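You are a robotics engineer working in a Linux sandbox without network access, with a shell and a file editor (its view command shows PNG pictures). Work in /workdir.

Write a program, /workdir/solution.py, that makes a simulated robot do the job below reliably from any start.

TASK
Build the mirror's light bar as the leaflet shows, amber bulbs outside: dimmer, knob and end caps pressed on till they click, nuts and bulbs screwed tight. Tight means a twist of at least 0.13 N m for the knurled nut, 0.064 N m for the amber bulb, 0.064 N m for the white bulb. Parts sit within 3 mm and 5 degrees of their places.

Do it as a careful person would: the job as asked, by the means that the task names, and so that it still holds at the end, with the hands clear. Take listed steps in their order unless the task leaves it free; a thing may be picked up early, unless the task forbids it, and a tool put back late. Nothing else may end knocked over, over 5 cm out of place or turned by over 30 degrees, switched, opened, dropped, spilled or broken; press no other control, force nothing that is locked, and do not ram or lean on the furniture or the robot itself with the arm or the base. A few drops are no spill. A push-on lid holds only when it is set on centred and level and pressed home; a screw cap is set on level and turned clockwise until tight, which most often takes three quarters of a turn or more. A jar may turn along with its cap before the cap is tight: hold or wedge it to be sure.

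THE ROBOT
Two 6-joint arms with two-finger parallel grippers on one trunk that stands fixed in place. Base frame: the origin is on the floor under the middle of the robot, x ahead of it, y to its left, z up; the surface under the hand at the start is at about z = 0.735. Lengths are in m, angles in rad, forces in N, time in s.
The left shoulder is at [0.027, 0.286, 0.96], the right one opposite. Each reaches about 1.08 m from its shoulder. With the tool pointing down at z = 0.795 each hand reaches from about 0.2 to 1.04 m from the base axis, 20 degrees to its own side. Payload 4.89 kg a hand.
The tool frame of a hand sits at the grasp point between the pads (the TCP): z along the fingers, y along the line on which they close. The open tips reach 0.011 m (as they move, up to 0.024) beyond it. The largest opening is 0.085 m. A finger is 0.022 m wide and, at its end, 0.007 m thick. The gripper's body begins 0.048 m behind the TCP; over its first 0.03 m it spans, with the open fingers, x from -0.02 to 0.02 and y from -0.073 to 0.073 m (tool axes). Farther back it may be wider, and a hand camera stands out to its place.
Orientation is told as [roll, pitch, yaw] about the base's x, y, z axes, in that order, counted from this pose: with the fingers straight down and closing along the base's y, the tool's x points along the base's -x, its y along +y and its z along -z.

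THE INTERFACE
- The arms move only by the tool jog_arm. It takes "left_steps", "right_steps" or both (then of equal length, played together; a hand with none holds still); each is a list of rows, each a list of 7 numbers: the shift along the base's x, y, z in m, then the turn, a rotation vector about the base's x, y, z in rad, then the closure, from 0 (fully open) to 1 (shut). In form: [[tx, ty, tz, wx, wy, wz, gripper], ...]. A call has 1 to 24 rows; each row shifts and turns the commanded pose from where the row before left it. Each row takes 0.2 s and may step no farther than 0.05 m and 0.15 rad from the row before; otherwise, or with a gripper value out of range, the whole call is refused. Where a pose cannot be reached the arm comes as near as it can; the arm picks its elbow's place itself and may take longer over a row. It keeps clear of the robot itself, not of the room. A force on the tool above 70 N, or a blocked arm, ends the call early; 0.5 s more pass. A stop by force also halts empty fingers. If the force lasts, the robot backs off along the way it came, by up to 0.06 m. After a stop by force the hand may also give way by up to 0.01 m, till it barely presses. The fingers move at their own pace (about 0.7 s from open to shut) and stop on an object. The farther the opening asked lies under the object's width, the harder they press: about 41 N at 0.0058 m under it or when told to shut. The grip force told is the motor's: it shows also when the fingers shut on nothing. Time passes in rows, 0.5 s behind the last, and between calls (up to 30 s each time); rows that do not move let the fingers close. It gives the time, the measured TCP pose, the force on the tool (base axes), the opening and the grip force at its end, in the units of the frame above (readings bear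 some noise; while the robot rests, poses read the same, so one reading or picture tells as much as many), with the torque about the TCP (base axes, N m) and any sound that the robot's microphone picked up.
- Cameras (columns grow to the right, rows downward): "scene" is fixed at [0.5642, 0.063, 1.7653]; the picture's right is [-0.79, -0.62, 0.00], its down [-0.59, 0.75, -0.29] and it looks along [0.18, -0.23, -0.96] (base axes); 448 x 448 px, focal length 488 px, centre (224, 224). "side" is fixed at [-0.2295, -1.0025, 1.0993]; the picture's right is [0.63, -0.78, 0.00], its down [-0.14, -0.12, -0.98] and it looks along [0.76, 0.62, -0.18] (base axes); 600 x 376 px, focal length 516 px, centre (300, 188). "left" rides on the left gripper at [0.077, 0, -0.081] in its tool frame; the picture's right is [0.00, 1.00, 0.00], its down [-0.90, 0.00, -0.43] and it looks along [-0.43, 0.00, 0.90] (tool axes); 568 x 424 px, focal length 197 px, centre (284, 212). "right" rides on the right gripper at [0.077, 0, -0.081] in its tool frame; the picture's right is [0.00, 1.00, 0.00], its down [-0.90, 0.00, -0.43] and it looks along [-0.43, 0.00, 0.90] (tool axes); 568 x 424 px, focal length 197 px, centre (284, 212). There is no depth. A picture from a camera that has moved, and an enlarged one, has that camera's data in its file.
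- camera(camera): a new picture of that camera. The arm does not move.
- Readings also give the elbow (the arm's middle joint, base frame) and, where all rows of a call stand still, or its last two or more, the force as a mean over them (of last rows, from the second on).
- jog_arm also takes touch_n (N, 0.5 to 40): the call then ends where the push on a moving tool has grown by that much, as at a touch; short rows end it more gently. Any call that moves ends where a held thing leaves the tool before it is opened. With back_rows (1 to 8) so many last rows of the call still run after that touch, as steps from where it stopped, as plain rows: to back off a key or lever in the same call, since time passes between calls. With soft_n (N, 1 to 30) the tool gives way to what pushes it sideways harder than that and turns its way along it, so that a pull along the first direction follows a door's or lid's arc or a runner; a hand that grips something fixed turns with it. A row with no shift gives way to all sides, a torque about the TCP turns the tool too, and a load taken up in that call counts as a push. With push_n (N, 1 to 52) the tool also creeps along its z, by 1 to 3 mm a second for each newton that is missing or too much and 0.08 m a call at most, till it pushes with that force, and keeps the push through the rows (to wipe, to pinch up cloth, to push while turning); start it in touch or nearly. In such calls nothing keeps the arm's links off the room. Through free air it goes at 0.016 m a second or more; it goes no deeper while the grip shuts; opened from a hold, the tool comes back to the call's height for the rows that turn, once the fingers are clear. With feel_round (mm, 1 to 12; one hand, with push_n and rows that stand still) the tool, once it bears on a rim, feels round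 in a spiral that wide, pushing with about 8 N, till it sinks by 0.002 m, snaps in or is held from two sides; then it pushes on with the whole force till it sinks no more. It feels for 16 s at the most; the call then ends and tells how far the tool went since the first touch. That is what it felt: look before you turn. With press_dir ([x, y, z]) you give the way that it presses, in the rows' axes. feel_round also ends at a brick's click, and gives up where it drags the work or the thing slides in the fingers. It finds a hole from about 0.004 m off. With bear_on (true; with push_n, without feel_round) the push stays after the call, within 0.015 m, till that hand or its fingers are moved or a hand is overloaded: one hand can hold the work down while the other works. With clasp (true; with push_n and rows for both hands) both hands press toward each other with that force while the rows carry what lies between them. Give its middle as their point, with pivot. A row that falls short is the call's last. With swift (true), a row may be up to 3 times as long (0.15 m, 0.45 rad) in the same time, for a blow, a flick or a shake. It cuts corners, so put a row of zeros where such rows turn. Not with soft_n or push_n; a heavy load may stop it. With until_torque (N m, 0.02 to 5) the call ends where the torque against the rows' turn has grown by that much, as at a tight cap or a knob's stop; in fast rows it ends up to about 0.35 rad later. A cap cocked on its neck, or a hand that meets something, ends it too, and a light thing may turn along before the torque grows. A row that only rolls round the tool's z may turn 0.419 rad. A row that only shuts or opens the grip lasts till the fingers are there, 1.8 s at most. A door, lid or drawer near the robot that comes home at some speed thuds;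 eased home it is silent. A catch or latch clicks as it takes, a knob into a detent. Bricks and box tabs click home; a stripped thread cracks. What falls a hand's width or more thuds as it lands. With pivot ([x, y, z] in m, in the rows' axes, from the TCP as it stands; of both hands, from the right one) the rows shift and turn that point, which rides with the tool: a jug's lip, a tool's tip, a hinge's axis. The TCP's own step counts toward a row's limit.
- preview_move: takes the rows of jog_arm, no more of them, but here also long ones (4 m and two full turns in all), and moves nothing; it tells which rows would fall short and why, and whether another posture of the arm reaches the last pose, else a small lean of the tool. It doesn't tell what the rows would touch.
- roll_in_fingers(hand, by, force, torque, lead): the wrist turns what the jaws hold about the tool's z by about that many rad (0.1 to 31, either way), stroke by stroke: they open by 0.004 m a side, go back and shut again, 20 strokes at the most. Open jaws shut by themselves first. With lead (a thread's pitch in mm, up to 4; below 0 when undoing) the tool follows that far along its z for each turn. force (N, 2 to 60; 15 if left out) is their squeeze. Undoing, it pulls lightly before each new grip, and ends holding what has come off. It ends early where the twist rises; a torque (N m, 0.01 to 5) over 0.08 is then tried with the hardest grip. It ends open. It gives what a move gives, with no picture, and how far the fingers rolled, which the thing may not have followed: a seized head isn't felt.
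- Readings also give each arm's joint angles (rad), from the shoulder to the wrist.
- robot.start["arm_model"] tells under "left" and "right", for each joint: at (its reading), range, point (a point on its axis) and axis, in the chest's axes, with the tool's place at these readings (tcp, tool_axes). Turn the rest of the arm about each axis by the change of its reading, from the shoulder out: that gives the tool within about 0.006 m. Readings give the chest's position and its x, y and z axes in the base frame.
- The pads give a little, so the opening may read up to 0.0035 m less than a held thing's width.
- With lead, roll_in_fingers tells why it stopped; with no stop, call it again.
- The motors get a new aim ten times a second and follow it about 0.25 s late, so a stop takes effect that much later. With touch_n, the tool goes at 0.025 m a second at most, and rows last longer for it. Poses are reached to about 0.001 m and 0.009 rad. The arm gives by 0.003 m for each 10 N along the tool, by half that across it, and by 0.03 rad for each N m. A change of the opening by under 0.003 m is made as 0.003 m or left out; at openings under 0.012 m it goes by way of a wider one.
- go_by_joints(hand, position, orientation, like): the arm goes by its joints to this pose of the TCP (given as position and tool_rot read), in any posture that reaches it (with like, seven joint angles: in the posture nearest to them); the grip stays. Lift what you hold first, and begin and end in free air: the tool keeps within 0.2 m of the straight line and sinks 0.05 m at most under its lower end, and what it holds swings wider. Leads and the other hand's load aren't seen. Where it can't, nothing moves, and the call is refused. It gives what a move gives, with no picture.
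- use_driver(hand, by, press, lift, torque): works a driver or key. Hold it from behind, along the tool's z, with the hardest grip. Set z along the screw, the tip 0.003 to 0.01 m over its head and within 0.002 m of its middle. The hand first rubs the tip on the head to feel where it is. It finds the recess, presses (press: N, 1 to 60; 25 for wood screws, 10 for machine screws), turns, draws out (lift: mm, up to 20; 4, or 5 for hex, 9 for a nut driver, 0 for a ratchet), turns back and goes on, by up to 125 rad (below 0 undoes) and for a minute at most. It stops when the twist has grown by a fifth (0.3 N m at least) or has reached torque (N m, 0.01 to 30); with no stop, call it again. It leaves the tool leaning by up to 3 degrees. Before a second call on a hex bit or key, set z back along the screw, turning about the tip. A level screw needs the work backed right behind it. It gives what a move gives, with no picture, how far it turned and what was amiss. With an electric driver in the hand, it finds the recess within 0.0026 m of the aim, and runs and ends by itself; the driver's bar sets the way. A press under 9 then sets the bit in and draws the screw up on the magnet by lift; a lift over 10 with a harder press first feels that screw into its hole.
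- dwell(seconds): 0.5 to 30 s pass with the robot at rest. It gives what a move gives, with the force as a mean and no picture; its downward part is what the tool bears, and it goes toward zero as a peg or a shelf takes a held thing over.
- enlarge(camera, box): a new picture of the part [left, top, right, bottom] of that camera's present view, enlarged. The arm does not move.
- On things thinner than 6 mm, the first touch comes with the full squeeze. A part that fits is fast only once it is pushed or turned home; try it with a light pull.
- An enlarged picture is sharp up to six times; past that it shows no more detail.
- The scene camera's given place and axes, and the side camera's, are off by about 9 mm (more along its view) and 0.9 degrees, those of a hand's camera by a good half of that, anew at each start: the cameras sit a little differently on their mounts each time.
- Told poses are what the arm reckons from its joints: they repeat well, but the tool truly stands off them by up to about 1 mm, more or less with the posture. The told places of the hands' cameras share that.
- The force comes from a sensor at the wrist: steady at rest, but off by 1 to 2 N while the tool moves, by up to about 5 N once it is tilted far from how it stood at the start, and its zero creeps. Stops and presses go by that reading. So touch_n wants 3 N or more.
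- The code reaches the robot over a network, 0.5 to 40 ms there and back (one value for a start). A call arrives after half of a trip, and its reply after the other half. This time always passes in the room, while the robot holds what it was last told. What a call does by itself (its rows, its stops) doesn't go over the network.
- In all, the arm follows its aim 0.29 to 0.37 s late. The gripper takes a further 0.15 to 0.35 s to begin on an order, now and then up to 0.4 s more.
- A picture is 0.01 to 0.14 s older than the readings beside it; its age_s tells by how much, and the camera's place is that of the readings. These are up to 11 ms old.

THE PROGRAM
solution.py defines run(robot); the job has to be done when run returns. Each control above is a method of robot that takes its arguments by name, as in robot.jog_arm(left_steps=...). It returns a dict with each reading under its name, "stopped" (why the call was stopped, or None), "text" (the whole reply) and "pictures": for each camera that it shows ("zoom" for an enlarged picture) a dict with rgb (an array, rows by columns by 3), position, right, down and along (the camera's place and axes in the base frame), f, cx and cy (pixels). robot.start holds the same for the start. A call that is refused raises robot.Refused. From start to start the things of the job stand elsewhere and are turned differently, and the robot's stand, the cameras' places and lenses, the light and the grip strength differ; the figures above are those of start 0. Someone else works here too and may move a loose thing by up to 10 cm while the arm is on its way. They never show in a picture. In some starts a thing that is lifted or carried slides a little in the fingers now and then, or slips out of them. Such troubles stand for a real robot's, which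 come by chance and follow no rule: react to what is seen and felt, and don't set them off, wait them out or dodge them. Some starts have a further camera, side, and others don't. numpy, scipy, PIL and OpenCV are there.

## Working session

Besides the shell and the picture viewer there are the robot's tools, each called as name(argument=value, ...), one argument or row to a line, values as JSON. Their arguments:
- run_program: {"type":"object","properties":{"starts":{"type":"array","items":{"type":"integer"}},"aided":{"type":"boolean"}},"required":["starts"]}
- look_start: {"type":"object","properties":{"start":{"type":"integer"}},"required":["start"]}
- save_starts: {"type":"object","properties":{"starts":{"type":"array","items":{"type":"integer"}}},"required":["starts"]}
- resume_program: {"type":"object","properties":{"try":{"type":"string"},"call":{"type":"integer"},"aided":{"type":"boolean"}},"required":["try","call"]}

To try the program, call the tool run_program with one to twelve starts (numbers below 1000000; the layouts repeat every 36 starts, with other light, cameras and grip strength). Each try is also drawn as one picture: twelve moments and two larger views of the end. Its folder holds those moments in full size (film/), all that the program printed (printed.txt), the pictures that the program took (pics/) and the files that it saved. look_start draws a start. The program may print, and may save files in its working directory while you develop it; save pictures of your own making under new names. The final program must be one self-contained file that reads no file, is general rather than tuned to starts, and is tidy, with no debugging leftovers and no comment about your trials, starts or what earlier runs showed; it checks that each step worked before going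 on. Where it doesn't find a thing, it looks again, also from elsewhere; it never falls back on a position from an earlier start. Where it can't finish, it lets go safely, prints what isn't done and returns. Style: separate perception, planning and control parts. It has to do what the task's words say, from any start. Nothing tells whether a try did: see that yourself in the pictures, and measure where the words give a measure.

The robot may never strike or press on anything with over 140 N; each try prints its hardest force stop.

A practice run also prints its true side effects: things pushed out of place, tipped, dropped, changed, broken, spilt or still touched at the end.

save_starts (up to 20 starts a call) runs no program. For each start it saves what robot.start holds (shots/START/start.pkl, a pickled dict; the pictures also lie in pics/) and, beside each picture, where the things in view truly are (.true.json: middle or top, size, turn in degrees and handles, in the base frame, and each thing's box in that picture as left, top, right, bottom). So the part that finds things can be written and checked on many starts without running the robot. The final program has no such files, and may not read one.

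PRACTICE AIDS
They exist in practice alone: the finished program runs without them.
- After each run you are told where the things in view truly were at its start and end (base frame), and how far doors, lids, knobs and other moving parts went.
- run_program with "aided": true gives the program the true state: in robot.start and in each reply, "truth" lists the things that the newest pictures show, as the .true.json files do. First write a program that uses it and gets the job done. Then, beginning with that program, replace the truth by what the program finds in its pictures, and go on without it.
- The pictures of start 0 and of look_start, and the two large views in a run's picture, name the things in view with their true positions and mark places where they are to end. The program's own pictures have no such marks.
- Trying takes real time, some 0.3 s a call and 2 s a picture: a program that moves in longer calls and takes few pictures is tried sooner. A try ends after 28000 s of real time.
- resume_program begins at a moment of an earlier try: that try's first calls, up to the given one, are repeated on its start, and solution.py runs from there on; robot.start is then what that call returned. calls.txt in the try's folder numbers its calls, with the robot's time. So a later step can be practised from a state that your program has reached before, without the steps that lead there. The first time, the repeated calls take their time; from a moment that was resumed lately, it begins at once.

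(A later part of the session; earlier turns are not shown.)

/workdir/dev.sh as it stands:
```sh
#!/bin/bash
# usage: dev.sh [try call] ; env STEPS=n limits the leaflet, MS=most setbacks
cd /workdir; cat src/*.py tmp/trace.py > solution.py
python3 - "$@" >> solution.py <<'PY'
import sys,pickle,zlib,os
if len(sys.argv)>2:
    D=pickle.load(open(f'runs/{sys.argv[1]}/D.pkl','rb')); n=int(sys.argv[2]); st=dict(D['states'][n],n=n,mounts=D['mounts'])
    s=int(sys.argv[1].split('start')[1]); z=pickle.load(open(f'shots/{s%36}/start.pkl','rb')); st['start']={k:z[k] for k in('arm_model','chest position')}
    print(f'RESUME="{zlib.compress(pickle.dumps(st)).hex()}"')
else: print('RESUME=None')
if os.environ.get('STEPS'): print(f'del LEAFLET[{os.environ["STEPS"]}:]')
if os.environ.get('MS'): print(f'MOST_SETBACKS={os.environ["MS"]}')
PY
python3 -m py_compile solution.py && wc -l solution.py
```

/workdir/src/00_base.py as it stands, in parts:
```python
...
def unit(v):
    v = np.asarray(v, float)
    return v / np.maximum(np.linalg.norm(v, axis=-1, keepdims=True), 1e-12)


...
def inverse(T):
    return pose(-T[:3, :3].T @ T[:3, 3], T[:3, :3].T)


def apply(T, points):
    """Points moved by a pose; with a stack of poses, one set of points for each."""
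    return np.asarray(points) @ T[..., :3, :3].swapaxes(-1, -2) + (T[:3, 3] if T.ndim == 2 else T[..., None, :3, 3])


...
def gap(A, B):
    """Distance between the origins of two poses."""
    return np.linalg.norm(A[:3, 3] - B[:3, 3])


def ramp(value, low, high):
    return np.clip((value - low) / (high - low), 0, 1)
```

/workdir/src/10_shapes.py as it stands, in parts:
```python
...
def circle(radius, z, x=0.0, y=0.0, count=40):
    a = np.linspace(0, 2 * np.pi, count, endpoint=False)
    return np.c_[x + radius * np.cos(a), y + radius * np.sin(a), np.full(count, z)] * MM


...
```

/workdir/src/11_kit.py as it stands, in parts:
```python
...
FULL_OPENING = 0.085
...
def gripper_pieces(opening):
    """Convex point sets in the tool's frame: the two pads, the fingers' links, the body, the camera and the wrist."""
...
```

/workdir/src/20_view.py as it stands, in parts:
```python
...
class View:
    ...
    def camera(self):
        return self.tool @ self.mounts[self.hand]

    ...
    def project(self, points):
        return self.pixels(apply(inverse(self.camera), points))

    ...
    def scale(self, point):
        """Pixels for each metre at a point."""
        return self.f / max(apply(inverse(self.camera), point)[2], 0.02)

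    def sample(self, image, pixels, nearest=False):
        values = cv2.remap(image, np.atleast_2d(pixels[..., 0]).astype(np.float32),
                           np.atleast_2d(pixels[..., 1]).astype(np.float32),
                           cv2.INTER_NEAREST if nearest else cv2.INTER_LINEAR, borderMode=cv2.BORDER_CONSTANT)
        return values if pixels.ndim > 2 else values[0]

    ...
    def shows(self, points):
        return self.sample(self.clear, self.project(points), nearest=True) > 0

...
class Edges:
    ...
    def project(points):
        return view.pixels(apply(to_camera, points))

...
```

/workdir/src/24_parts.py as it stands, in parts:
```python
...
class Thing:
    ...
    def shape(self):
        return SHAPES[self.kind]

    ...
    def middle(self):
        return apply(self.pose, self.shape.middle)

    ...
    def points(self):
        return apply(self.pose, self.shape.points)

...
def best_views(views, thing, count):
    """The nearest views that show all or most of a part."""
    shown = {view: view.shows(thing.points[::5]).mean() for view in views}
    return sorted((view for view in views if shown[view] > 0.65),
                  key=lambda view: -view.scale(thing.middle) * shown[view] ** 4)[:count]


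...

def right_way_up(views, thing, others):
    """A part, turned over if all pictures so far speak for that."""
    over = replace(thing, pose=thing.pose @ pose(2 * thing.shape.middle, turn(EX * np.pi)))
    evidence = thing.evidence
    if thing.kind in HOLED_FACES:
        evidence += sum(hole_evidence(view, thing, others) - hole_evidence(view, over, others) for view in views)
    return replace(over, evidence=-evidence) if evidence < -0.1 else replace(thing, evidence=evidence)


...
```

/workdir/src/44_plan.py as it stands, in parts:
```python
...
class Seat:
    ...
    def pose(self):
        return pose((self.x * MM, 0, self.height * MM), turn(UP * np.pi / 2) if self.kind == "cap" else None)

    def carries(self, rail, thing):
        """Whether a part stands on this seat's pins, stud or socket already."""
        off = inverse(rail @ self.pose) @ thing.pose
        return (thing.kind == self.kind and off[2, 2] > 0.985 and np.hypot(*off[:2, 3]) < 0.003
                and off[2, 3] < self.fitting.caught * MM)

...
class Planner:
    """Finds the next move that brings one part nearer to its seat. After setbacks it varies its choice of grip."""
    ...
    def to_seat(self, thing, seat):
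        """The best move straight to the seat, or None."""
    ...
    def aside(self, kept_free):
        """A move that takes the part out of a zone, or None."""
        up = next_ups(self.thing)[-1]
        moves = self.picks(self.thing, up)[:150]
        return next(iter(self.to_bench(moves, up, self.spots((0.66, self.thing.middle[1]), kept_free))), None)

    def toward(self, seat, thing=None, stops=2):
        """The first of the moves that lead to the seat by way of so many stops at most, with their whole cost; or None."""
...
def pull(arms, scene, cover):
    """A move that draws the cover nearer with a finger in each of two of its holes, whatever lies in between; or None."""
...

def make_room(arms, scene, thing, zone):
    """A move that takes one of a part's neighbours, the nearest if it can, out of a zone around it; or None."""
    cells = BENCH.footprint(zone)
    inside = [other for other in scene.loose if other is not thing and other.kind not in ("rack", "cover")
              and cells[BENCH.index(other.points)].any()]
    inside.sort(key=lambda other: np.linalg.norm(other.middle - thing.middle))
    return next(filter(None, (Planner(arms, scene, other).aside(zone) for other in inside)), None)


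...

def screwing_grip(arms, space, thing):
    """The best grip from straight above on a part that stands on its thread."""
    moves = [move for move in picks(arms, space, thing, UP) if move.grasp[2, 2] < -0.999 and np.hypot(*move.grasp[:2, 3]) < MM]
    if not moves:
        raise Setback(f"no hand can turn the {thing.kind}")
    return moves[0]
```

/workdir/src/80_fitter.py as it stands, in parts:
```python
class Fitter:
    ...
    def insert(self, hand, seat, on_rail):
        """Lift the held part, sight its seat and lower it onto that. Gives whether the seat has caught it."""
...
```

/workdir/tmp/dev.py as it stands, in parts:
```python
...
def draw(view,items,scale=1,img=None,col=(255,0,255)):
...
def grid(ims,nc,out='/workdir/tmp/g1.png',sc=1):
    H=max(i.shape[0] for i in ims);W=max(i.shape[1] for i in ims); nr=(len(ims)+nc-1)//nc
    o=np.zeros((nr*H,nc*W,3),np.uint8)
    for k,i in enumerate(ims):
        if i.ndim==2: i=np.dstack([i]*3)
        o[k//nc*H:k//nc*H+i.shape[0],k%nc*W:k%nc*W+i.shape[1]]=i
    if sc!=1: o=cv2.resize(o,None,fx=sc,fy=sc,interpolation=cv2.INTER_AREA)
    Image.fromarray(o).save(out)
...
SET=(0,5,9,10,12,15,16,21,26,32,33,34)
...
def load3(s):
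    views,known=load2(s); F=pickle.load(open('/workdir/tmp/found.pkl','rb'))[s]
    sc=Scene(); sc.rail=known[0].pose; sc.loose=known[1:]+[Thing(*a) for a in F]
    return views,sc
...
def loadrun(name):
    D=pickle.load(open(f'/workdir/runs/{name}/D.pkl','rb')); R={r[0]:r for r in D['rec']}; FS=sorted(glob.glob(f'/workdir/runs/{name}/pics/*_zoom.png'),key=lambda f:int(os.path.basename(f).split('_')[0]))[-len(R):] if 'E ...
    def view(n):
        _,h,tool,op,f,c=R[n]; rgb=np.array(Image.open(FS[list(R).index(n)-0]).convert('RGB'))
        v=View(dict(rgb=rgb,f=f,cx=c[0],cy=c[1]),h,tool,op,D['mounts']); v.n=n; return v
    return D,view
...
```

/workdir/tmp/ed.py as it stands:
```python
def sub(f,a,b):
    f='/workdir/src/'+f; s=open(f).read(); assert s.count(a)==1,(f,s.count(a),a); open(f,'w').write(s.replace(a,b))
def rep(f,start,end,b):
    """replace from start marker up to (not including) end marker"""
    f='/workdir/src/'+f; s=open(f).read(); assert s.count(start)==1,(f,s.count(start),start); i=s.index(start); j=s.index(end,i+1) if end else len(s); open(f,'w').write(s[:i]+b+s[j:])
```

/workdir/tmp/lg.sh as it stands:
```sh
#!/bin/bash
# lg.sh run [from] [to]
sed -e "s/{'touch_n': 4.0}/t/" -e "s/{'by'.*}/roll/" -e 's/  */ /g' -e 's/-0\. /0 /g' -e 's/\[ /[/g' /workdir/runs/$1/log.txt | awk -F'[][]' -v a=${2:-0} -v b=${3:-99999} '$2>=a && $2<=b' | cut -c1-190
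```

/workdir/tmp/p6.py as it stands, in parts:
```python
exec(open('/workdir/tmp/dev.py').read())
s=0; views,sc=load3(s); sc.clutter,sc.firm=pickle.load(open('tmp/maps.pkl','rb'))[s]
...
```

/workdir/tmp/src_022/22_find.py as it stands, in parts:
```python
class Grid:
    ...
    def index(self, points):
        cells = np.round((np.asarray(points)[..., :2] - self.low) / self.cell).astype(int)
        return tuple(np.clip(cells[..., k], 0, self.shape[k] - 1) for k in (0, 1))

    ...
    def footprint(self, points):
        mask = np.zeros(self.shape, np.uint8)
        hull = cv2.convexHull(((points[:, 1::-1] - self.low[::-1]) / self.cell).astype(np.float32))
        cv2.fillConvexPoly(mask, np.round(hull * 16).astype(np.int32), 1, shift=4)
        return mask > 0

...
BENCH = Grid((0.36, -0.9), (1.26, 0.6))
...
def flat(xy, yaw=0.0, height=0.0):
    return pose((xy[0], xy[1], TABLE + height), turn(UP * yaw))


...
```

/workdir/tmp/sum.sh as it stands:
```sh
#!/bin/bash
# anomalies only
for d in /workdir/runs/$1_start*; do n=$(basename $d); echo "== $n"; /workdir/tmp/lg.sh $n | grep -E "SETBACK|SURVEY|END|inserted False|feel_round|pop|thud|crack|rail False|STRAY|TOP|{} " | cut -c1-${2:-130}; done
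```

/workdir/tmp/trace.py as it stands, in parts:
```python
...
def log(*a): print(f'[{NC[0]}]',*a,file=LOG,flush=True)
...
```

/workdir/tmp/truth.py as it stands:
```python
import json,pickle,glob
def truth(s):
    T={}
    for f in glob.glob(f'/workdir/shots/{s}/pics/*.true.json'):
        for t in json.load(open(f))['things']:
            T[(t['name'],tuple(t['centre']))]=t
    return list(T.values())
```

View /workdir/tmp/g1.png

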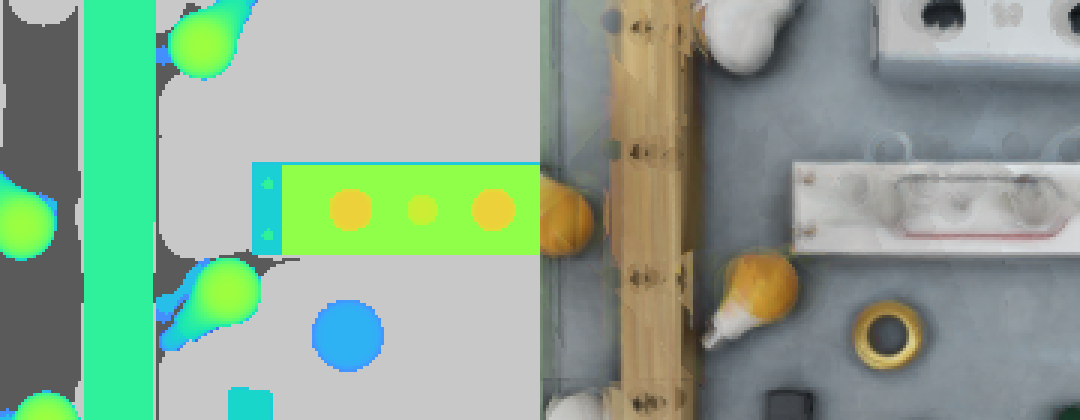

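```bash
cd /workdir; python3 - <<'E'
exec(open('/workdir/tmp/ed.py').read())
F='24_parts.py'
sub(F,'def right_way_up(','''def dome_evidence(view, thing):
    """Above 0 if the picture shows a rosette's top face domed, below 0 if it shows that face evenly shaded and flat."""
    facing = unit(view.camera[:3, 3] - thing.middle) @ thing.pose[:3, 2]
    if facing < 0.6 or not view.shows(thing.samples).all():
        return 0.0
    light = np.log(view.smooth[..., :2].mean(2) + 10)
    rings = [view.sample(light, view.project(apply(thing.pose, circle(r, 9, count=24)))) for r in (17, 18.8, 20.6)]
    return (2 * ramp(np.percentile(np.ptp(rings, axis=0), 40), 0.04, 0.12) - 1) * ramp(facing * view.scale(thing.middle), 500, 1000)


def right_way_up(''')
sub(F,'''    return replace(over, evidence=-evidence)''','''    elif thing.kind == "rosette":
        evidence += sum(dome_evidence(view, thing) - dome_evidence(view, over) for view in views)
    return replace(over, evidence=-evidence)''')
F='44_plan.py'
rep(F,'def make_room(','def screwing_grip(','''def zone_around(points, margin):
    return (points[:, None] + circle(margin, 0, count=8)).reshape(-1, 3)


def make_room(arms, scene, thing, zone):
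    """A move that takes one of a part's neighbours, the nearest if it can, out of a zone around it; or None."""
    cells = BENCH.footprint(zone)
    inside = [other for other in scene.loose if other is not thing and other.kind not in ("rack", "cover")
              and cells[BENCH.index(other.points)].any()]
    inside.sort(key=lambda other: np.linalg.norm(other.middle - thing.middle))
    return next(filter(None, (Planner(arms, scene, other).aside(zone) for other in inside)), None)


def pairings(scene, seats):
    """Pairs of a part and a seat, the best first: parts that lie on the rail, then the rest from right to left."""
    pairs = []
    for kind in sorted({seat.kind for seat in seats}):
        things = sorted((thing for thing in scene.loose if thing.kind == kind), key=lambda thing: thing.middle[1])
        places = sorted((seat for seat in seats if seat.kind == kind), key=lambda seat: (scene.rail @ seat.pose)[1, 3])
        for (i, thing), (k, seat) in itertools.product(enumerate(things), enumerate(places)):
            on_rail = thing.propped and abs(apply(inverse(scene.rail), thing.middle)[1]) < 0.045
            pairs.append(((not seat.carries(scene.rail, thing), not on_rail, abs(i - k),
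                           gap(thing.pose, scene.rail @ seat.pose)), thing, seat))
    return [pair[1:] for pair in sorted(pairs, key=lambda pair: pair[0])]


def next_move(arms, scene, seats, setbacks):
    """The next move toward filling some seats, or None. Where seats or parts are hemmed in, it makes room first."""
    pairs, hemmed_in = pairings(scene, seats), []
    for scene.overlooked, (thing, seat) in itertools.product((0.0, 0.013), pairs):
        planner, seated = Planner(arms, scene, thing, setbacks), Thing(seat.kind, scene.rail @ seat.pose)
        if not planner.to_seat(seated, seat):
            hemmed_in.insert(0, seated)
        elif move := planner.toward(seat):
            return move
        elif thing not in hemmed_in:
            hemmed_in.append(thing)
    for thing in hemmed_in:
        move, zone = None, zone_around(thing.points, 70)
        if thing.kind == "cover" and thing in scene.loose and (move := pull(arms, scene, thing)):
            fingers = apply(move.goal @ move.grasp, np.vstack(gripper_pieces(FULL_OPENING)[:6]))
            zone = zone_around(np.vstack([thing.points, apply(move.goal, thing.shape.points), fingers]), 10)
        if move := make_room(arms, scene, thing, zone) or move:
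            return move
    return None


''')
E
time python3 tmp/p1.py 2>&1 | tail -12 | cut -c1-250
```

```text
0 31s dim:R3.4(45,45)> cap:R5.0(45,45)> amb:L0.0(0,1)> cap:R4.5(45,45)>
5 28s dim:R3.4(45,45)> cap:R6.5> cap:R4.9(53,37)> kno:R2.5(12,12)> amb:L0.8(37,37)> cap:R6.5(45,45)> whi:L3.9(18,69)
9 26s dim:R3.4(45,45)> cap:R6.9(12,12)> cap:L6.6> cap:R4.9(53,37)> cap:R4.9(53,37)> amb:R3.0(41,45)
10 30s dim:R4.8> dim:R3.3(45,45)> cap:L3.1(25,25)> cap:R6.3> cap:R5.0(45,45)> amb:L5.2(41,38)>
12 31s dim:R7.1(37,53)> nut:R2.2(12,12)> cap:R4.9(53,37)> cap:R6.8(12,12)> cap:L4.7(53,37)>
15 31s dim:R3.4(45,45)> nut:R0.2(12,12)> cov:R-1.6(25,25)pull0.02 cap:R5.5(45,45)> cap:L8.9(12,12)n> cap:L5.1(53,37)> amb:L3.7(37,35)> amb:L4.8(22,19)n> whi:L3.1(30,57)
16 37s dim:R3.5(45,45)> kno:R0.8(12,12)> sle:R0.2(12,12)> cov:R-2.6(25,25)pull0.04 cap:R0.3> cov:R-2.5(25,25)pull0.04 cap:L6.2> cap:R4.5(53,37)> cap:R6.7> cap:R5.0(45,45)> amb:L5.0(30,69)
21 25s dim:R3.3(45,45)> cap:R6.7> cap:R4.9(53,37)> cap:L11.5(53,53)> cap:L5.0(45,45)> amb:L3.2(28,66)
26 32s dim:R4.9> dim:R3.4(45,45)> ros:L7.5(37,53)> ros:R3.6(45,45)>
32 29s dim:R3.3(37,53)> cap:R8.3(12,12)> cap:R5.8(45,45)> whi:L3.2(30,49)
33 33s dim:R3.4(45,45)> cap:L8.5(25,25)> cap:R6.9> cap:R5.1(53,37)> cap:L5.7(53,37)>
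34 28s dim:R4.9> dim:R3.4(45,45)> cap:R7.1> cap:L7.8(25,25)> cap:R5.0(45,45)> cap:L4.9(53,37)>
real	3m6.199s
user	5m56.659s
sys	0m4.037s
```

```bash
cd /workdir; cat > tmp/k9.py <<'E'
exec(open('/workdir/tmp/dev.py').read())
ims=[]
for s in SET:
    views,sc=load3(s); out=[]
    for t in sc.loose:
        if t.kind=='rosette':
            ev=[dome_evidence(v,t) for v in views]; out.append(round(float(sum(ev)),1))
            if sum(ev)<0.5:
                for v in best_views(views,t,4):
                    k=200/(0.07*v.scale(t.middle)); im=draw(v,[(t.shape,t.pose)],scale=k); c=(v.project(t.middle)*k).astype(int)
                    im=im[max(c[1]-100,0):c[1]+100,max(c[0]-100,0):c[0]+100].copy(); cv2.putText(im,f'{s} {dome_evidence(v,t):.2f}',(3,14),0,0.5,(255,0,0),2); ims.append(im)
    print(s,out,end='; ')
grid(ims,4)
E
python3 tmp/k9.py
```

```text
0 [2.7, 5.7, 5.3, 3.8]; 5 [5.1, 2.3, 7.2, 3.7]; 9 [3.5, 1.1, 2.4, 2.8]; 10 [2.8, 4.9, 3.8, 3.8]; 12 [4.6, 4.6, 3.0, 2.7]; 15 [4.7, 0.7, 8.5, 4.3]; 16 [3.4, 3.5, 2.1, 7.6]; 21 [4.9, 2.1, 4.9, 3.5]; 26 [-0.1, 4.9, 4.4, 1.8]; 32 [2.8, 3.9, 7.1, 2.8]; 33 [1.5, 5.6, 2.5, 2.3]; 34 [5.0, 4.3, 2.9, 2.5]; 
```

View /workdir/tmp/g1.png

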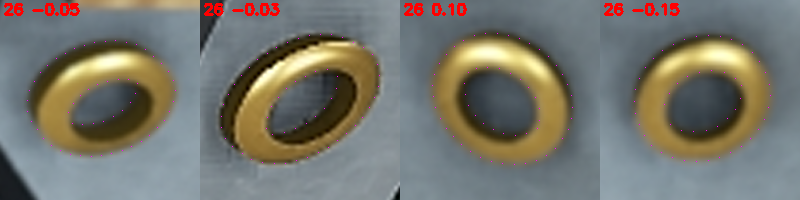

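```bash
cd /workdir; sed -i 's/np.percentile(np.ptp(rings, axis=0), 40), 0.04, 0.12)/np.percentile(np.ptp(rings, axis=0), 65), 0.05, 0.15)/' src/24_parts.py; sed -i 's/^grid(ims,4)$//' tmp/k9.py; cat >> tmp/k9.py <<'E'
D,view=loadrun('023_start1'); st=D['states'][164]; views=[view(r[0]) for r in D['rec'] if r[0]>123]
for a in st['loose']:
    t=Thing(*a)
    if t.kind=='rosette': print('lab',t.middle.round(3),round(sum(dome_evidence(v,t) for v in views),1))
for e in D['ev']:
    if e[0]=='part' and e[2]=='rosette': t=Thing('rosette',e[4]); print(e[1],round(right_way_up([view(e[1])],t,[]).evidence,2),right_way_up([view(e[1])],t,[]).pose is t.pose)
E
python3 tmp/k9.py; MS=4 ./dev.sh
```

```text
0 [2.7, 6.2, 5.5, 3.8]; 5 [5.2, 2.3, 7.4, 3.7]; 9 [3.7, 1.1, 2.5, 3.0]; 10 [2.9, 5.4, 5.4, 4.0]; 12 [5.3, 4.7, 3.0, 2.8]; 15 [4.7, 0.7, 8.7, 4.8]; 16 [3.7, 3.7, 2.1, 7.6]; 21 [6.5, 2.4, 5.1, 4.0]; 26 [0.2, 5.0, 4.4, 1.9]; 32 [2.8, 4.1, 7.4, 2.8]; 33 [1.5, 6.1, 2.5, 2.7]; 34 [5.6, 5.0, 2.9, 2.5]; lab [ 0.728 -0.112  0.74 ] 8.3
lab [ 0.639 -0.181  0.74 ] 3.7
lab [0.732 0.052 0.74 ] 3.8
lab [ 0.648 -0.022  0.74 ] -4.2
43 1.0 True
57 0.52 True
60 1.0 True
64 0.0 True
79 0.78 True
81 1.0 True
2254 solution.py
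```

run_program(
  starts=[5,6,7,8,9,10,11,12,13,14,15,16],
)

```text
start 5: the simulator could not run this start; take another

start 6: the simulator could not run this start; take another

start 7: the simulator could not run this start; take another

start 8: the simulator could not run this start; take another

start 9: the simulator could not run this start; take another

start 10: the program did not end by itself; ended at 68 s after 39 calls; force stops 0; side effects: none; picture: runs/024_start10/film.png
truly, at the start (base frame, m): lamp rail middle [0.827, -0.113, 0.77], turned 89.0 degrees; steel cover middle [0.96, -0.175, 0.748], turned -90.0 degrees; brass rosette middle [0.724, 0.043, 0.74], turned 54.0 degrees; lamp sleeve middle [0.626, -0.297, 0.746], turned -90.0 degrees; brass rosette middle [0.604, -0.032, 0.74], turned -133.0 degrees; lamp sleeve middle [0.637, -0.472, 0.746], turned -58.0 degrees; brass rosette middle [0.685, -0.07, 0.74], turned -116.0 degrees; lamp sleeve middle [1.023, -0.491, 0.746], turned 95.0 degrees; brass rosette middle [0.743, -0.228, 0.74], turned -92.0 degrees; lamp sleeve middle [0.822, -0.428, 0.746], turned -20.0 degrees; dimmer module middle [0.907, -0.451, 0.75], turned 57.0 degrees; knurled nut middle [0.648, -0.382, 0.743], turned -70.0 degrees; end cap middle [0.945, 0.071, 0.749], turned -100.0 degrees; knurled nut middle [0.691, -0.265, 0.743], turned 76.0 degrees; end cap middle [0.734, -0.461, 0.743], turned 113.0 degrees; dimmer knob middle [0.751, -0.31, 0.743], turned -103.0 degrees
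truly, at the end (base frame, m): lamp rail middle [0.827, -0.113, 0.77], turned 89.0 degrees; steel cover middle [0.96, -0.175, 0.748], turned -90.0 degrees; brass rosette middle [0.724, 0.043, 0.74], turned 54.0 degrees; lamp sleeve middle [0.626, -0.297, 0.746], turned -90.0 degrees; brass rosette middle [0.604, -0.032, 0.74], turned -133.0 degrees; lamp sleeve middle [0.637, -0.472, 0.746], turned -58.0 degrees; brass rosette middle [0.685, -0.07, 0.74], turned -116.0 degrees; lamp sleeve middle [1.023, -0.491, 0.746], turned 95.0 degrees; brass rosette middle [0.743, -0.228, 0.74], turned -92.0 degrees; lamp sleeve middle [0.822, -0.428, 0.746], turned -20.0 degrees; dimmer module middle [0.907, -0.451, 0.75], turned 57.0 degrees; knurled nut middle [0.648, -0.382, 0.743], turned -70.0 degrees; end cap middle [0.945, 0.071, 0.749], turned -100.0 degrees; knurled nut middle [0.691, -0.265, 0.743], turned 76.0 degrees; end cap middle [0.734, -0.461, 0.743], turned 113.0 degrees; dimmer knob middle [0.751, -0.31, 0.743], turned -103.0 degrees

start 11: the program ran to its end; ended at 2025 s after 625 calls; force stops 0; side effects: none; picture: runs/024_start11/film.png
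truly, at the start (base frame, m): lamp rail middle [0.71, -0.285, 0.77], turned -89.0 degrees; steel cover middle [0.845, -0.253, 0.748], turned -90.0 degrees; brass rosette middle [0.625, -0.107, 0.74], turned 91.0 degrees; lamp sleeve middle [0.562, -0.318, 0.746], turned 38.0 degrees; brass rosette middle [0.543, -0.085, 0.74], turned -15.0 degrees; lamp sleeve middle [0.686, -0.536, 0.746], turned 99.0 degrees; brass rosette middle [0.558, -0.248, 0.74], turned 1.0 degrees; lamp sleeve middle [0.535, -0.651, 0.746], turned -177.0 degrees; brass rosette middle [0.608, -0.549, 0.74], turned 160.0 degrees; lamp sleeve middle [0.621, -0.415, 0.746], turned 55.0 degrees; dimmer module middle [0.63, -0.202, 0.75], turned -36.0 degrees; knurled nut middle [0.543, -0.555, 0.743], turned 23.0 degrees; end cap middle [0.832, -0.022, 0.749], turned -72.0 degrees; knurled nut middle [0.561, -0.396, 0.743], turned 41.0 degrees; end cap middle [0.799, -0.507, 0.743], turned 12.0 degrees; dimmer knob middle [0.985, -0.537, 0.743], turned 125.0 degrees
truly, at the end (base frame, m): lamp rail middle [0.707, -0.288, 0.77], turned -90.0 degrees; steel cover middle [0.707, -0.287, 0.763], turned -89.0 degrees; brass rosette middle [0.706, -0.24, 0.781], turned -28.0 degrees; lamp sleeve middle [0.707, -0.145, 0.797], turned 60.0 degrees; brass rosette middle [0.706, -0.145, 0.781], turned -150.0 degrees; lamp sleeve middle [0.707, -0.335, 0.797], turned 157.0 degrees; brass rosette middle [0.707, -0.335, 0.781], turned -77.0 degrees; lamp sleeve middle [0.707, -0.43, 0.797], turned -78.0 degrees; brass rosette middle [0.708, -0.43, 0.781], turned 159.0 degrees; lamp sleeve middle [0.707, -0.24, 0.797], turned 57.0 degrees; dimmer module middle [0.707, -0.288, 0.77], turned 90.0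 degrees; knurled nut middle [0.707, -0.383, 0.784], turned -88.0 degrees; end cap middle [0.706, -0.09, 0.764], turned 91.0 degrees; knurled nut middle [0.706, -0.193, 0.784], turned -104.0 degrees; end cap middle [0.708, -0.485, 0.764], turned 91.0 degrees; dimmer knob middle [0.707, -0.288, 0.787], turned 46.0 degrees
Setback: the knob is not between the fingers.
Setback: no way is found to bring the knob at +0 mm.
The light bar is built.

start 12: the program ran to its end; ended at 1669 s after 501 calls; force stops 0; side effects: none; picture: runs/024_start12/film.png
truly, at the start (base frame, m): lamp rail middle [0.705, -0.11, 0.77], turned -90.0 degrees; steel cover middle [0.796, -0.13, 0.748], turned -94.0 degrees; brass rosette middle [0.529, 0.058, 0.74], turned 21.0 degrees; lamp sleeve middle [0.807, -0.36, 0.746], turned 57.0 degrees; brass rosette middle [0.605, 0.044, 0.74], turned -109.0 degrees; lamp sleeve middle [0.902, -0.236, 0.746], turned 84.0 degrees; brass rosette middle [0.556, -0.046, 0.74], turned -111.0 degrees; lamp sleeve middle [0.599, -0.371, 0.746], turned 130.0 degrees; brass rosette middle [0.617, -0.251, 0.74], turned 73.0 degrees; lamp sleeve middle [0.978, -0.427, 0.746], turned -42.0 degrees; dimmer module middle [0.714, -0.413, 0.75], turned -78.0 degrees; knurled nut middle [0.558, -0.449, 0.743], turned 112.0 degrees; end cap middle [0.902, -0.054, 0.743], turned -4.0 degrees; knurled nut middle [0.615, -0.459, 0.743], turned 139.0 degrees; end cap middle [0.523, -0.265, 0.743], turned -10.0 degrees; dimmer knob middle [0.741, -0.354, 0.743], turned 124.0 degrees
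truly, at the end (base frame, m): lamp rail middle [0.706, -0.112, 0.77], turned -90.0 degrees; steel cover middle [0.707, -0.111, 0.763], turned -90.0 degrees; brass rosette middle [0.706, 0.031, 0.781], turned 77.0 degrees; lamp sleeve middle [0.706, -0.064, 0.797], turned 75.0 degrees; brass rosette middle [0.706, -0.064, 0.781], turned -92.0 degrees; lamp sleeve middle [0.706, 0.031, 0.797], turned 101.0 degrees; brass rosette middle [0.706, -0.16, 0.781], turned -154.0 degrees; lamp sleeve middle [0.706, -0.159, 0.797], turned -82.0 degrees; brass rosette middle [0.706, -0.254, 0.781], turned 164.0 degrees; lamp sleeve middle [0.706, -0.254, 0.797], turned -44.0 degrees; dimmer module middle [0.707, -0.112, 0.77], turned 89.0 degrees; knurled nut middle [0.706, -0.207, 0.784], turned 120.0 degrees; end cap middle [0.706, 0.085, 0.764], turned -90.0 degrees; knurled nut middle [0.706, -0.017, 0.784], turned -144.0 degrees; end cap middle [0.706, -0.31, 0.764], turned 90.0 degrees; dimmer knob middle [0.707, -0.112, 0.787], turned 71.0 degrees
The light bar is built.

start 13: the simulator could not run this start; take another

start 14: the program ran to its end; ended at 2130 s after 663 calls; force stops 0; side effects: none; picture: runs/024_start14/film.png
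truly, at the start (base frame, m): lamp rail middle [0.709, -0.053, 0.77], turned -89.0 degrees; steel cover middle [0.797, -0.083, 0.748], turned -89.0 degrees; brass rosette middle [0.546, 0.135, 0.74], turned -104.0 degrees; lamp sleeve middle [0.621, -0.242, 0.746], turned -158.0 degrees; brass rosette middle [0.539, -0.049, 0.74], turned -32.0 degrees; lamp sleeve middle [0.615, -0.006, 0.746], turned -78.0 degrees; brass rosette middle [0.622, 0.104, 0.74], turned 113.0 degrees; lamp sleeve middle [0.634, -0.129, 0.746], turned 118.0 degrees; brass rosette middle [0.561, -0.149, 0.74], turned -179.0 degrees; lamp sleeve middle [0.73, -0.353, 0.746], turned 48.0 degrees; dimmer module middle [0.643, -0.335, 0.75], turned 116.0 degrees; knurled nut middle [0.861, -0.041, 0.743], turned -65.0 degrees; end cap middle [0.715, 0.31, 0.743], turned -59.0 degrees; knurled nut middle [0.566, -0.384, 0.743], turned -6.0 degrees; end cap middle [0.933, -0.285, 0.743], turned 125.0 degrees; dimmer knob middle [0.823, -0.403, 0.743], turned 7.0 degrees
truly, at the end (base frame, m): lamp rail middle [0.71, -0.053, 0.77], turned -91.0 degrees; steel cover middle [0.71, -0.053, 0.763], turned -91.0 degrees; brass rosette middle [0.712, 0.09, 0.781], turned 132.0 degrees; lamp sleeve middle [0.709, -0.1, 0.797], turned -113.0 degrees; brass rosette middle [0.709, -0.1, 0.781], turned -91.0 degrees; lamp sleeve middle [0.712, 0.09, 0.797], turned 22.0 degrees; brass rosette middle [0.711, -0.005, 0.781], turned 65.0 degrees; lamp sleeve middle [0.711, -0.005, 0.797], turned 89.0 degrees; brass rosette middle [0.707, -0.195, 0.781], turned -149.0 degrees; lamp sleeve middle [0.707, -0.195, 0.797], turned 14.0 degrees; dimmer module middle [0.71, -0.053, 0.77], turned 89.0 degrees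; knurled nut middle [0.711, 0.042, 0.784], turned -160.0 degrees; end cap middle [0.713, 0.145, 0.764], turned 89.0 degrees; knurled nut middle [0.708, -0.148, 0.784], turned -103.0 degrees; end cap middle [0.706, -0.251, 0.764], turned 89.0 degrees; dimmer knob middle [0.71, -0.053, 0.787], turned -106.0 degrees
Setback: the cap at -198 mm is not seen in its place.
The light bar is built.

start 15: the program did not end by itself; ended at 71 s after 40 calls; force stops 0; side effects: none; picture: runs/024_start15/film.png
truly, at the start (base frame, m): lamp rail middle [0.85, -0.168, 0.77], turned -91.0 degrees; steel cover middle [1.011, -0.171, 0.748], turned -95.0 degrees; brass rosette middle [0.665, 0.197, 0.74], turned 88.0 degrees; lamp sleeve middle [0.722, -0.287, 0.746], turned 29.0 degrees; brass rosette middle [0.726, -0.024, 0.74], turned -151.0 degrees; lamp sleeve middle [0.76, -0.419, 0.746], turned 99.0 degrees; brass rosette middle [0.691, -0.119, 0.74], turned -84.0 degrees; lamp sleeve middle [1.005, -0.488, 0.746], turned 116.0 degrees; brass rosette middle [0.758, -0.133, 0.74], turned 81.0 degrees; lamp sleeve middle [0.864, -0.482, 0.746], turned 141.0 degrees; dimmer module middle [0.713, -0.504, 0.75], turned 171.0 degrees; knurled nut middle [0.68, -0.234, 0.743], turned -17.0 degrees; end cap middle [0.907, 0.186, 0.743], turned 91.0 degrees; knurled nut middle [0.917, -0.187, 0.743], turned 1.0 degrees; end cap middle [0.956, -0.396, 0.743], turned -88.0 degrees; dimmer knob middle [0.782, -0.287, 0.743], turned -68.0 degrees
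truly, at the end (base frame, m): lamp rail middle [0.85, -0.168, 0.77], turned -91.0 degrees; steel cover middle [1.011, -0.171, 0.748], turned -95.0 degrees; brass rosette middle [0.665, 0.197, 0.74], turned 88.0 degrees; lamp sleeve middle [0.722, -0.287, 0.746], turned 29.0 degrees; brass rosette middle [0.726, -0.024, 0.74], turned -151.0 degrees; lamp sleeve middle [0.76, -0.419, 0.746], turned 99.0 degrees; brass rosette middle [0.691, -0.119, 0.74], turned -84.0 degrees; lamp sleeve middle [1.005, -0.488, 0.746], turned 116.0 degrees; brass rosette middle [0.758, -0.133, 0.74], turned 81.0 degrees; lamp sleeve middle [0.864, -0.482, 0.746], turned 141.0 degrees; dimmer module middle [0.713, -0.504, 0.75], turned 171.0 degrees; knurled nut middle [0.68, -0.234, 0.743], turned -17.0 degrees; end cap middle [0.907, 0.186, 0.743], turned 91.0 degrees; knurled nut middle [0.917, -0.187, 0.743], turned 1.0 degrees; end cap middle [0.956, -0.396, 0.743], turned -88.0 degrees; dimmer knob middle [0.782, -0.287, 0.743], turned -68.0 degrees

start 16: the simulator could not run this start; take another
```

```bash
cd /workdir; ls -d runs/024*; for s in 10 15; do ls runs/024_start$s; cat runs/024_start$s/printed.txt; tail -2 runs/024_start$s/calls.txt | cut -c1-200; cat runs/024_start$s/log.txt; done; free -m; cat /sys/fs/cgroup/memory.max /sys/fs/cgroup/memory.peak /sys/fs/cgroup/memory.events 2>&1; dmesg 2>/dev/null | tail -5; df -h /workdir | tail -1; tmp/sum.sh 024 150
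```

```text
runs/024_start10
runs/024_start11
runs/024_start12
runs/024_start13
runs/024_start14
runs/024_start15
runs/024_start16
runs/024_start5
runs/024_start6
runs/024_start7
runs/024_start8
runs/024_start9
D.pkl
calls.txt
film
film.png
log.txt
pics
printed.txt
solution.py
38 67.7 s jog_arm
39 67.7 s enlarge
D.pkl
calls.txt
film
film.png
log.txt
pics
printed.txt
solution.py
39 70.8 s jog_arm
40 70.9 s enlarge
               total        used        free      shared  buff/cache   available
Mem:            3984         287        3774          13          93        3697
Swap:              0           0           0
cat: /sys/fs/cgroup/memory.max: No such file or directory
cat: /sys/fs/cgroup/memory.peak: No such file or directory
cat: /sys/fs/cgroup/memory.events: No such file or directory
/dev/vda        252G  2.9G   79G   4% /
== 024_start10
== 024_start11
[40] SURVEY 747s [0.7096, -0.2847] 90.6 19 19 cov:0.89 rac:0.87 kno:0.98 cap:0.94 sle:0.93 cap:0.91 sle:0.90 whi:0.86 whi:0.83 sle:0.81 amb:0.81 ros:0
[71] r {'push_n': 26, 'feel_round': 3} z 41.7 F [-0.6 0. 2.4] op 0.0299 snap it sank and bears again, or is held from two sides the right tool went si
[219] r {} z 42.6 F [0. 0.6 -0.1] op 0.016 the held thing left the tool stopped in row 3 (right hand)=the held thing left the tool; the commanded pose
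[219] SETBACK the knob is not between the fingers
[261] SURVEY 1188s [0.7071, -0.287] 90.3 13 13 rac:0.88 sle:0.93 sle:0.91 sle:0.87 whi:0.87 ros:0.81 ros:0.81 whi:0.78 ros:0.78 ros:0.77 amb:0.74 sle:
[287] SETBACK no way is found to bring the knob at +0 mm
[330] SURVEY 1298s [0.707, -0.2873] 90.3 13 13 rac:0.81 sle:0.93 ros:0.90 sle:0.90 sle:0.84 ros:0.83 whi:0.81 ros:0.79 whi:0.79 ros:0.76 amb:0.72 kno:
[625] END 1895s
== 024_start12
[39] SURVEY 760s [0.7049, -0.1097] 90.1 19 19 cov:0.96 rac:0.98 sle:0.99 sle:0.98 sle:0.98 kno:0.96 sle:0.96 whi:0.91 cap:0.91 cap:0.89 nut:0.85 whi:0
[243] TOP PRESS
[249] r {} z 68.8 F [1.1 0. 1.8] op 0.0132 the held thing left the tool stopped in row 2 (right hand)=the held thing left the tool; the commanded pose
[254] rail False [0.3 -0.9 0. ] 0.1 sup 0.72 n 49 [0.79 0.22]
[501] END 1683s
== 024_start13
== 024_start14
[39] SURVEY 765s [0.7091, -0.0534] 90.5 19 19 cov:0.98 rac:0.94 sle:0.96 kno:0.96 sle:0.94 sle:0.91 cap:0.90 nut:0.87 whi:0.85 cap:0.82 whi:0.81 sle:0
[70] r {'push_n': 26, 'feel_round': 3} z 46.4 F [-1.1 2.8 7.4] op 0.03 the right tool went since the first touch=[0.0021, -0.0015, -0.0021]
[199] TOP PRESS
[200] l {} z 34.5 F [0.5 0.3 0.2] op 0.0652 snap 
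[205] l {} z 67.4 F [1. 0.2 2.3] op 0.0141 the held thing left the tool stopped in row 2 (left hand)=the held thing left the tool; the commanded pose 
[262] TOP PRESS
[269] r {} z 40.2 F [-2. -0.9 2.6] op 0.0188 the held thing left the tool stopped in row 2 (right hand)=the held thing left the tool; the commanded po
[274] rail False [-0.2 1. 0. ] -0.27 sup 0.47 n 28 [1.68 0.34]
[276] rail False [-1.5 0.9 0 ] -1.01 sup 0.57 n 165 [0.27 0.2 ]
[278] rail False [-1.6 0.9 0.1] -0.96 sup 0.43 n 149 [0.27 0.22]
[280] rail False [-1.8 1.1 0 ] 0.06 sup 0.33 n 136 [0.33 0.23]
[280] SETBACK the cap at -198 mm is not seen in its place
[305] rail False [-3.1 1.7 -0.2] -0.36 sup 0.59 n 900 [0.11 0.12]
[322] SURVEY 1291s [0.7086, -0.0549] 88.9 14 14 rac:0.94 kno:0.94 sle:0.92 sle:0.81 sle:0.79 whi:0.76 ros:0.76 cap:0.75 ros:0.74 ros:0.73 whi:0.73 sle
[375] rail False [0 0.1 0 ] -0.01 sup 0.91 n 39 [1.67 0.31]
[615] rail False [0.3 0.5 -0.1] 0.27 sup 0.79 n 37 [0.48 0.29]
[663] END 1964s
== 024_start15
== 024_start16
== 024_start5
== 024_start6
== 024_start7
== 024_start8
== 024_start9
```

```bash
cd /workdir && ls && wc -l src/*.py && cat build.sh dev.sh && cat tmp/sum.sh tmp/lg.sh && free -m && nproc
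```

```text
__pycache__
build.sh
dev.sh
pics
runs
shots
solution.py
src
start0
tmp
    93 src/00_base.py
   150 src/10_shapes.py
    99 src/11_kit.py
   220 src/20_view.py
   108 src/22_find.py
   309 src/24_parts.py
    46 src/26_calibrate.py
    83 src/28_scene.py
    89 src/40_arm.py
    98 src/42_space.py
   363 src/44_plan.py
   150 src/60_hand.py
   150 src/70_lookout.py
   150 src/80_fitter.py
    60 src/90_main.py
  2168 total
#!/bin/bash
# usage: build.sh [main file]
cd /workdir; cat src/[0-8]*.py ${1:-src/90_main.py} > solution.py; python3 -m py_compile solution.py && wc -l solution.py
#!/bin/bash
# usage: dev.sh [try call] ; env STEPS=n limits the leaflet, MS=most setbacks
cd /workdir; cat src/*.py tmp/trace.py > solution.py
python3 - "$@" >> solution.py <<'PY'
import sys,pickle,zlib,os
if len(sys.argv)>2:
    D=pickle.load(open(f'runs/{sys.argv[1]}/D.pkl','rb')); n=int(sys.argv[2]); st=dict(D['states'][n],n=n,mounts=D['mounts'])
    s=int(sys.argv[1].split('start')[1]); z=pickle.load(open(f'shots/{s%36}/start.pkl','rb')); st['start']={k:z[k] for k in('arm_model','chest position')}
    print(f'RESUME="{zlib.compress(pickle.dumps(st)).hex()}"')
else: print('RESUME=None')
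if os.environ.get('STEPS'): print(f'del LEAFLET[{os.environ["STEPS"]}:]')
if os.environ.get('MS'): print(f'MOST_SETBACKS={os.environ["MS"]}')
PY
python3 -m py_compile solution.py && wc -l solution.py
#!/bin/bash
# anomalies only
for d in /workdir/runs/$1_start*; do n=$(basename $d); echo "== $n"; /workdir/tmp/lg.sh $n | grep -E "SETBACK|SURVEY|END|inserted False|feel_round|pop|thud|crack|rail False|STRAY|TOP|{} " | cut -c1-${2:-130}; done
#!/bin/bash
# lg.sh run [from] [to]
sed -e "s/{'touch_n': 4.0}/t/" -e "s/{'by'.*}/roll/" -e 's/  */ /g' -e 's/-0\. /0 /g' -e 's/\[ /[/g' /workdir/runs/$1/log.txt | awk -F'[][]' -v a=${2:-0} -v b=${3:-99999} '$2>=a && $2<=b' | cut -c1-190
               total        used        free      shared  buff/cache   available
Mem:            3984         283        3782          13          87        3701
Swap:              0           0           0
2
```

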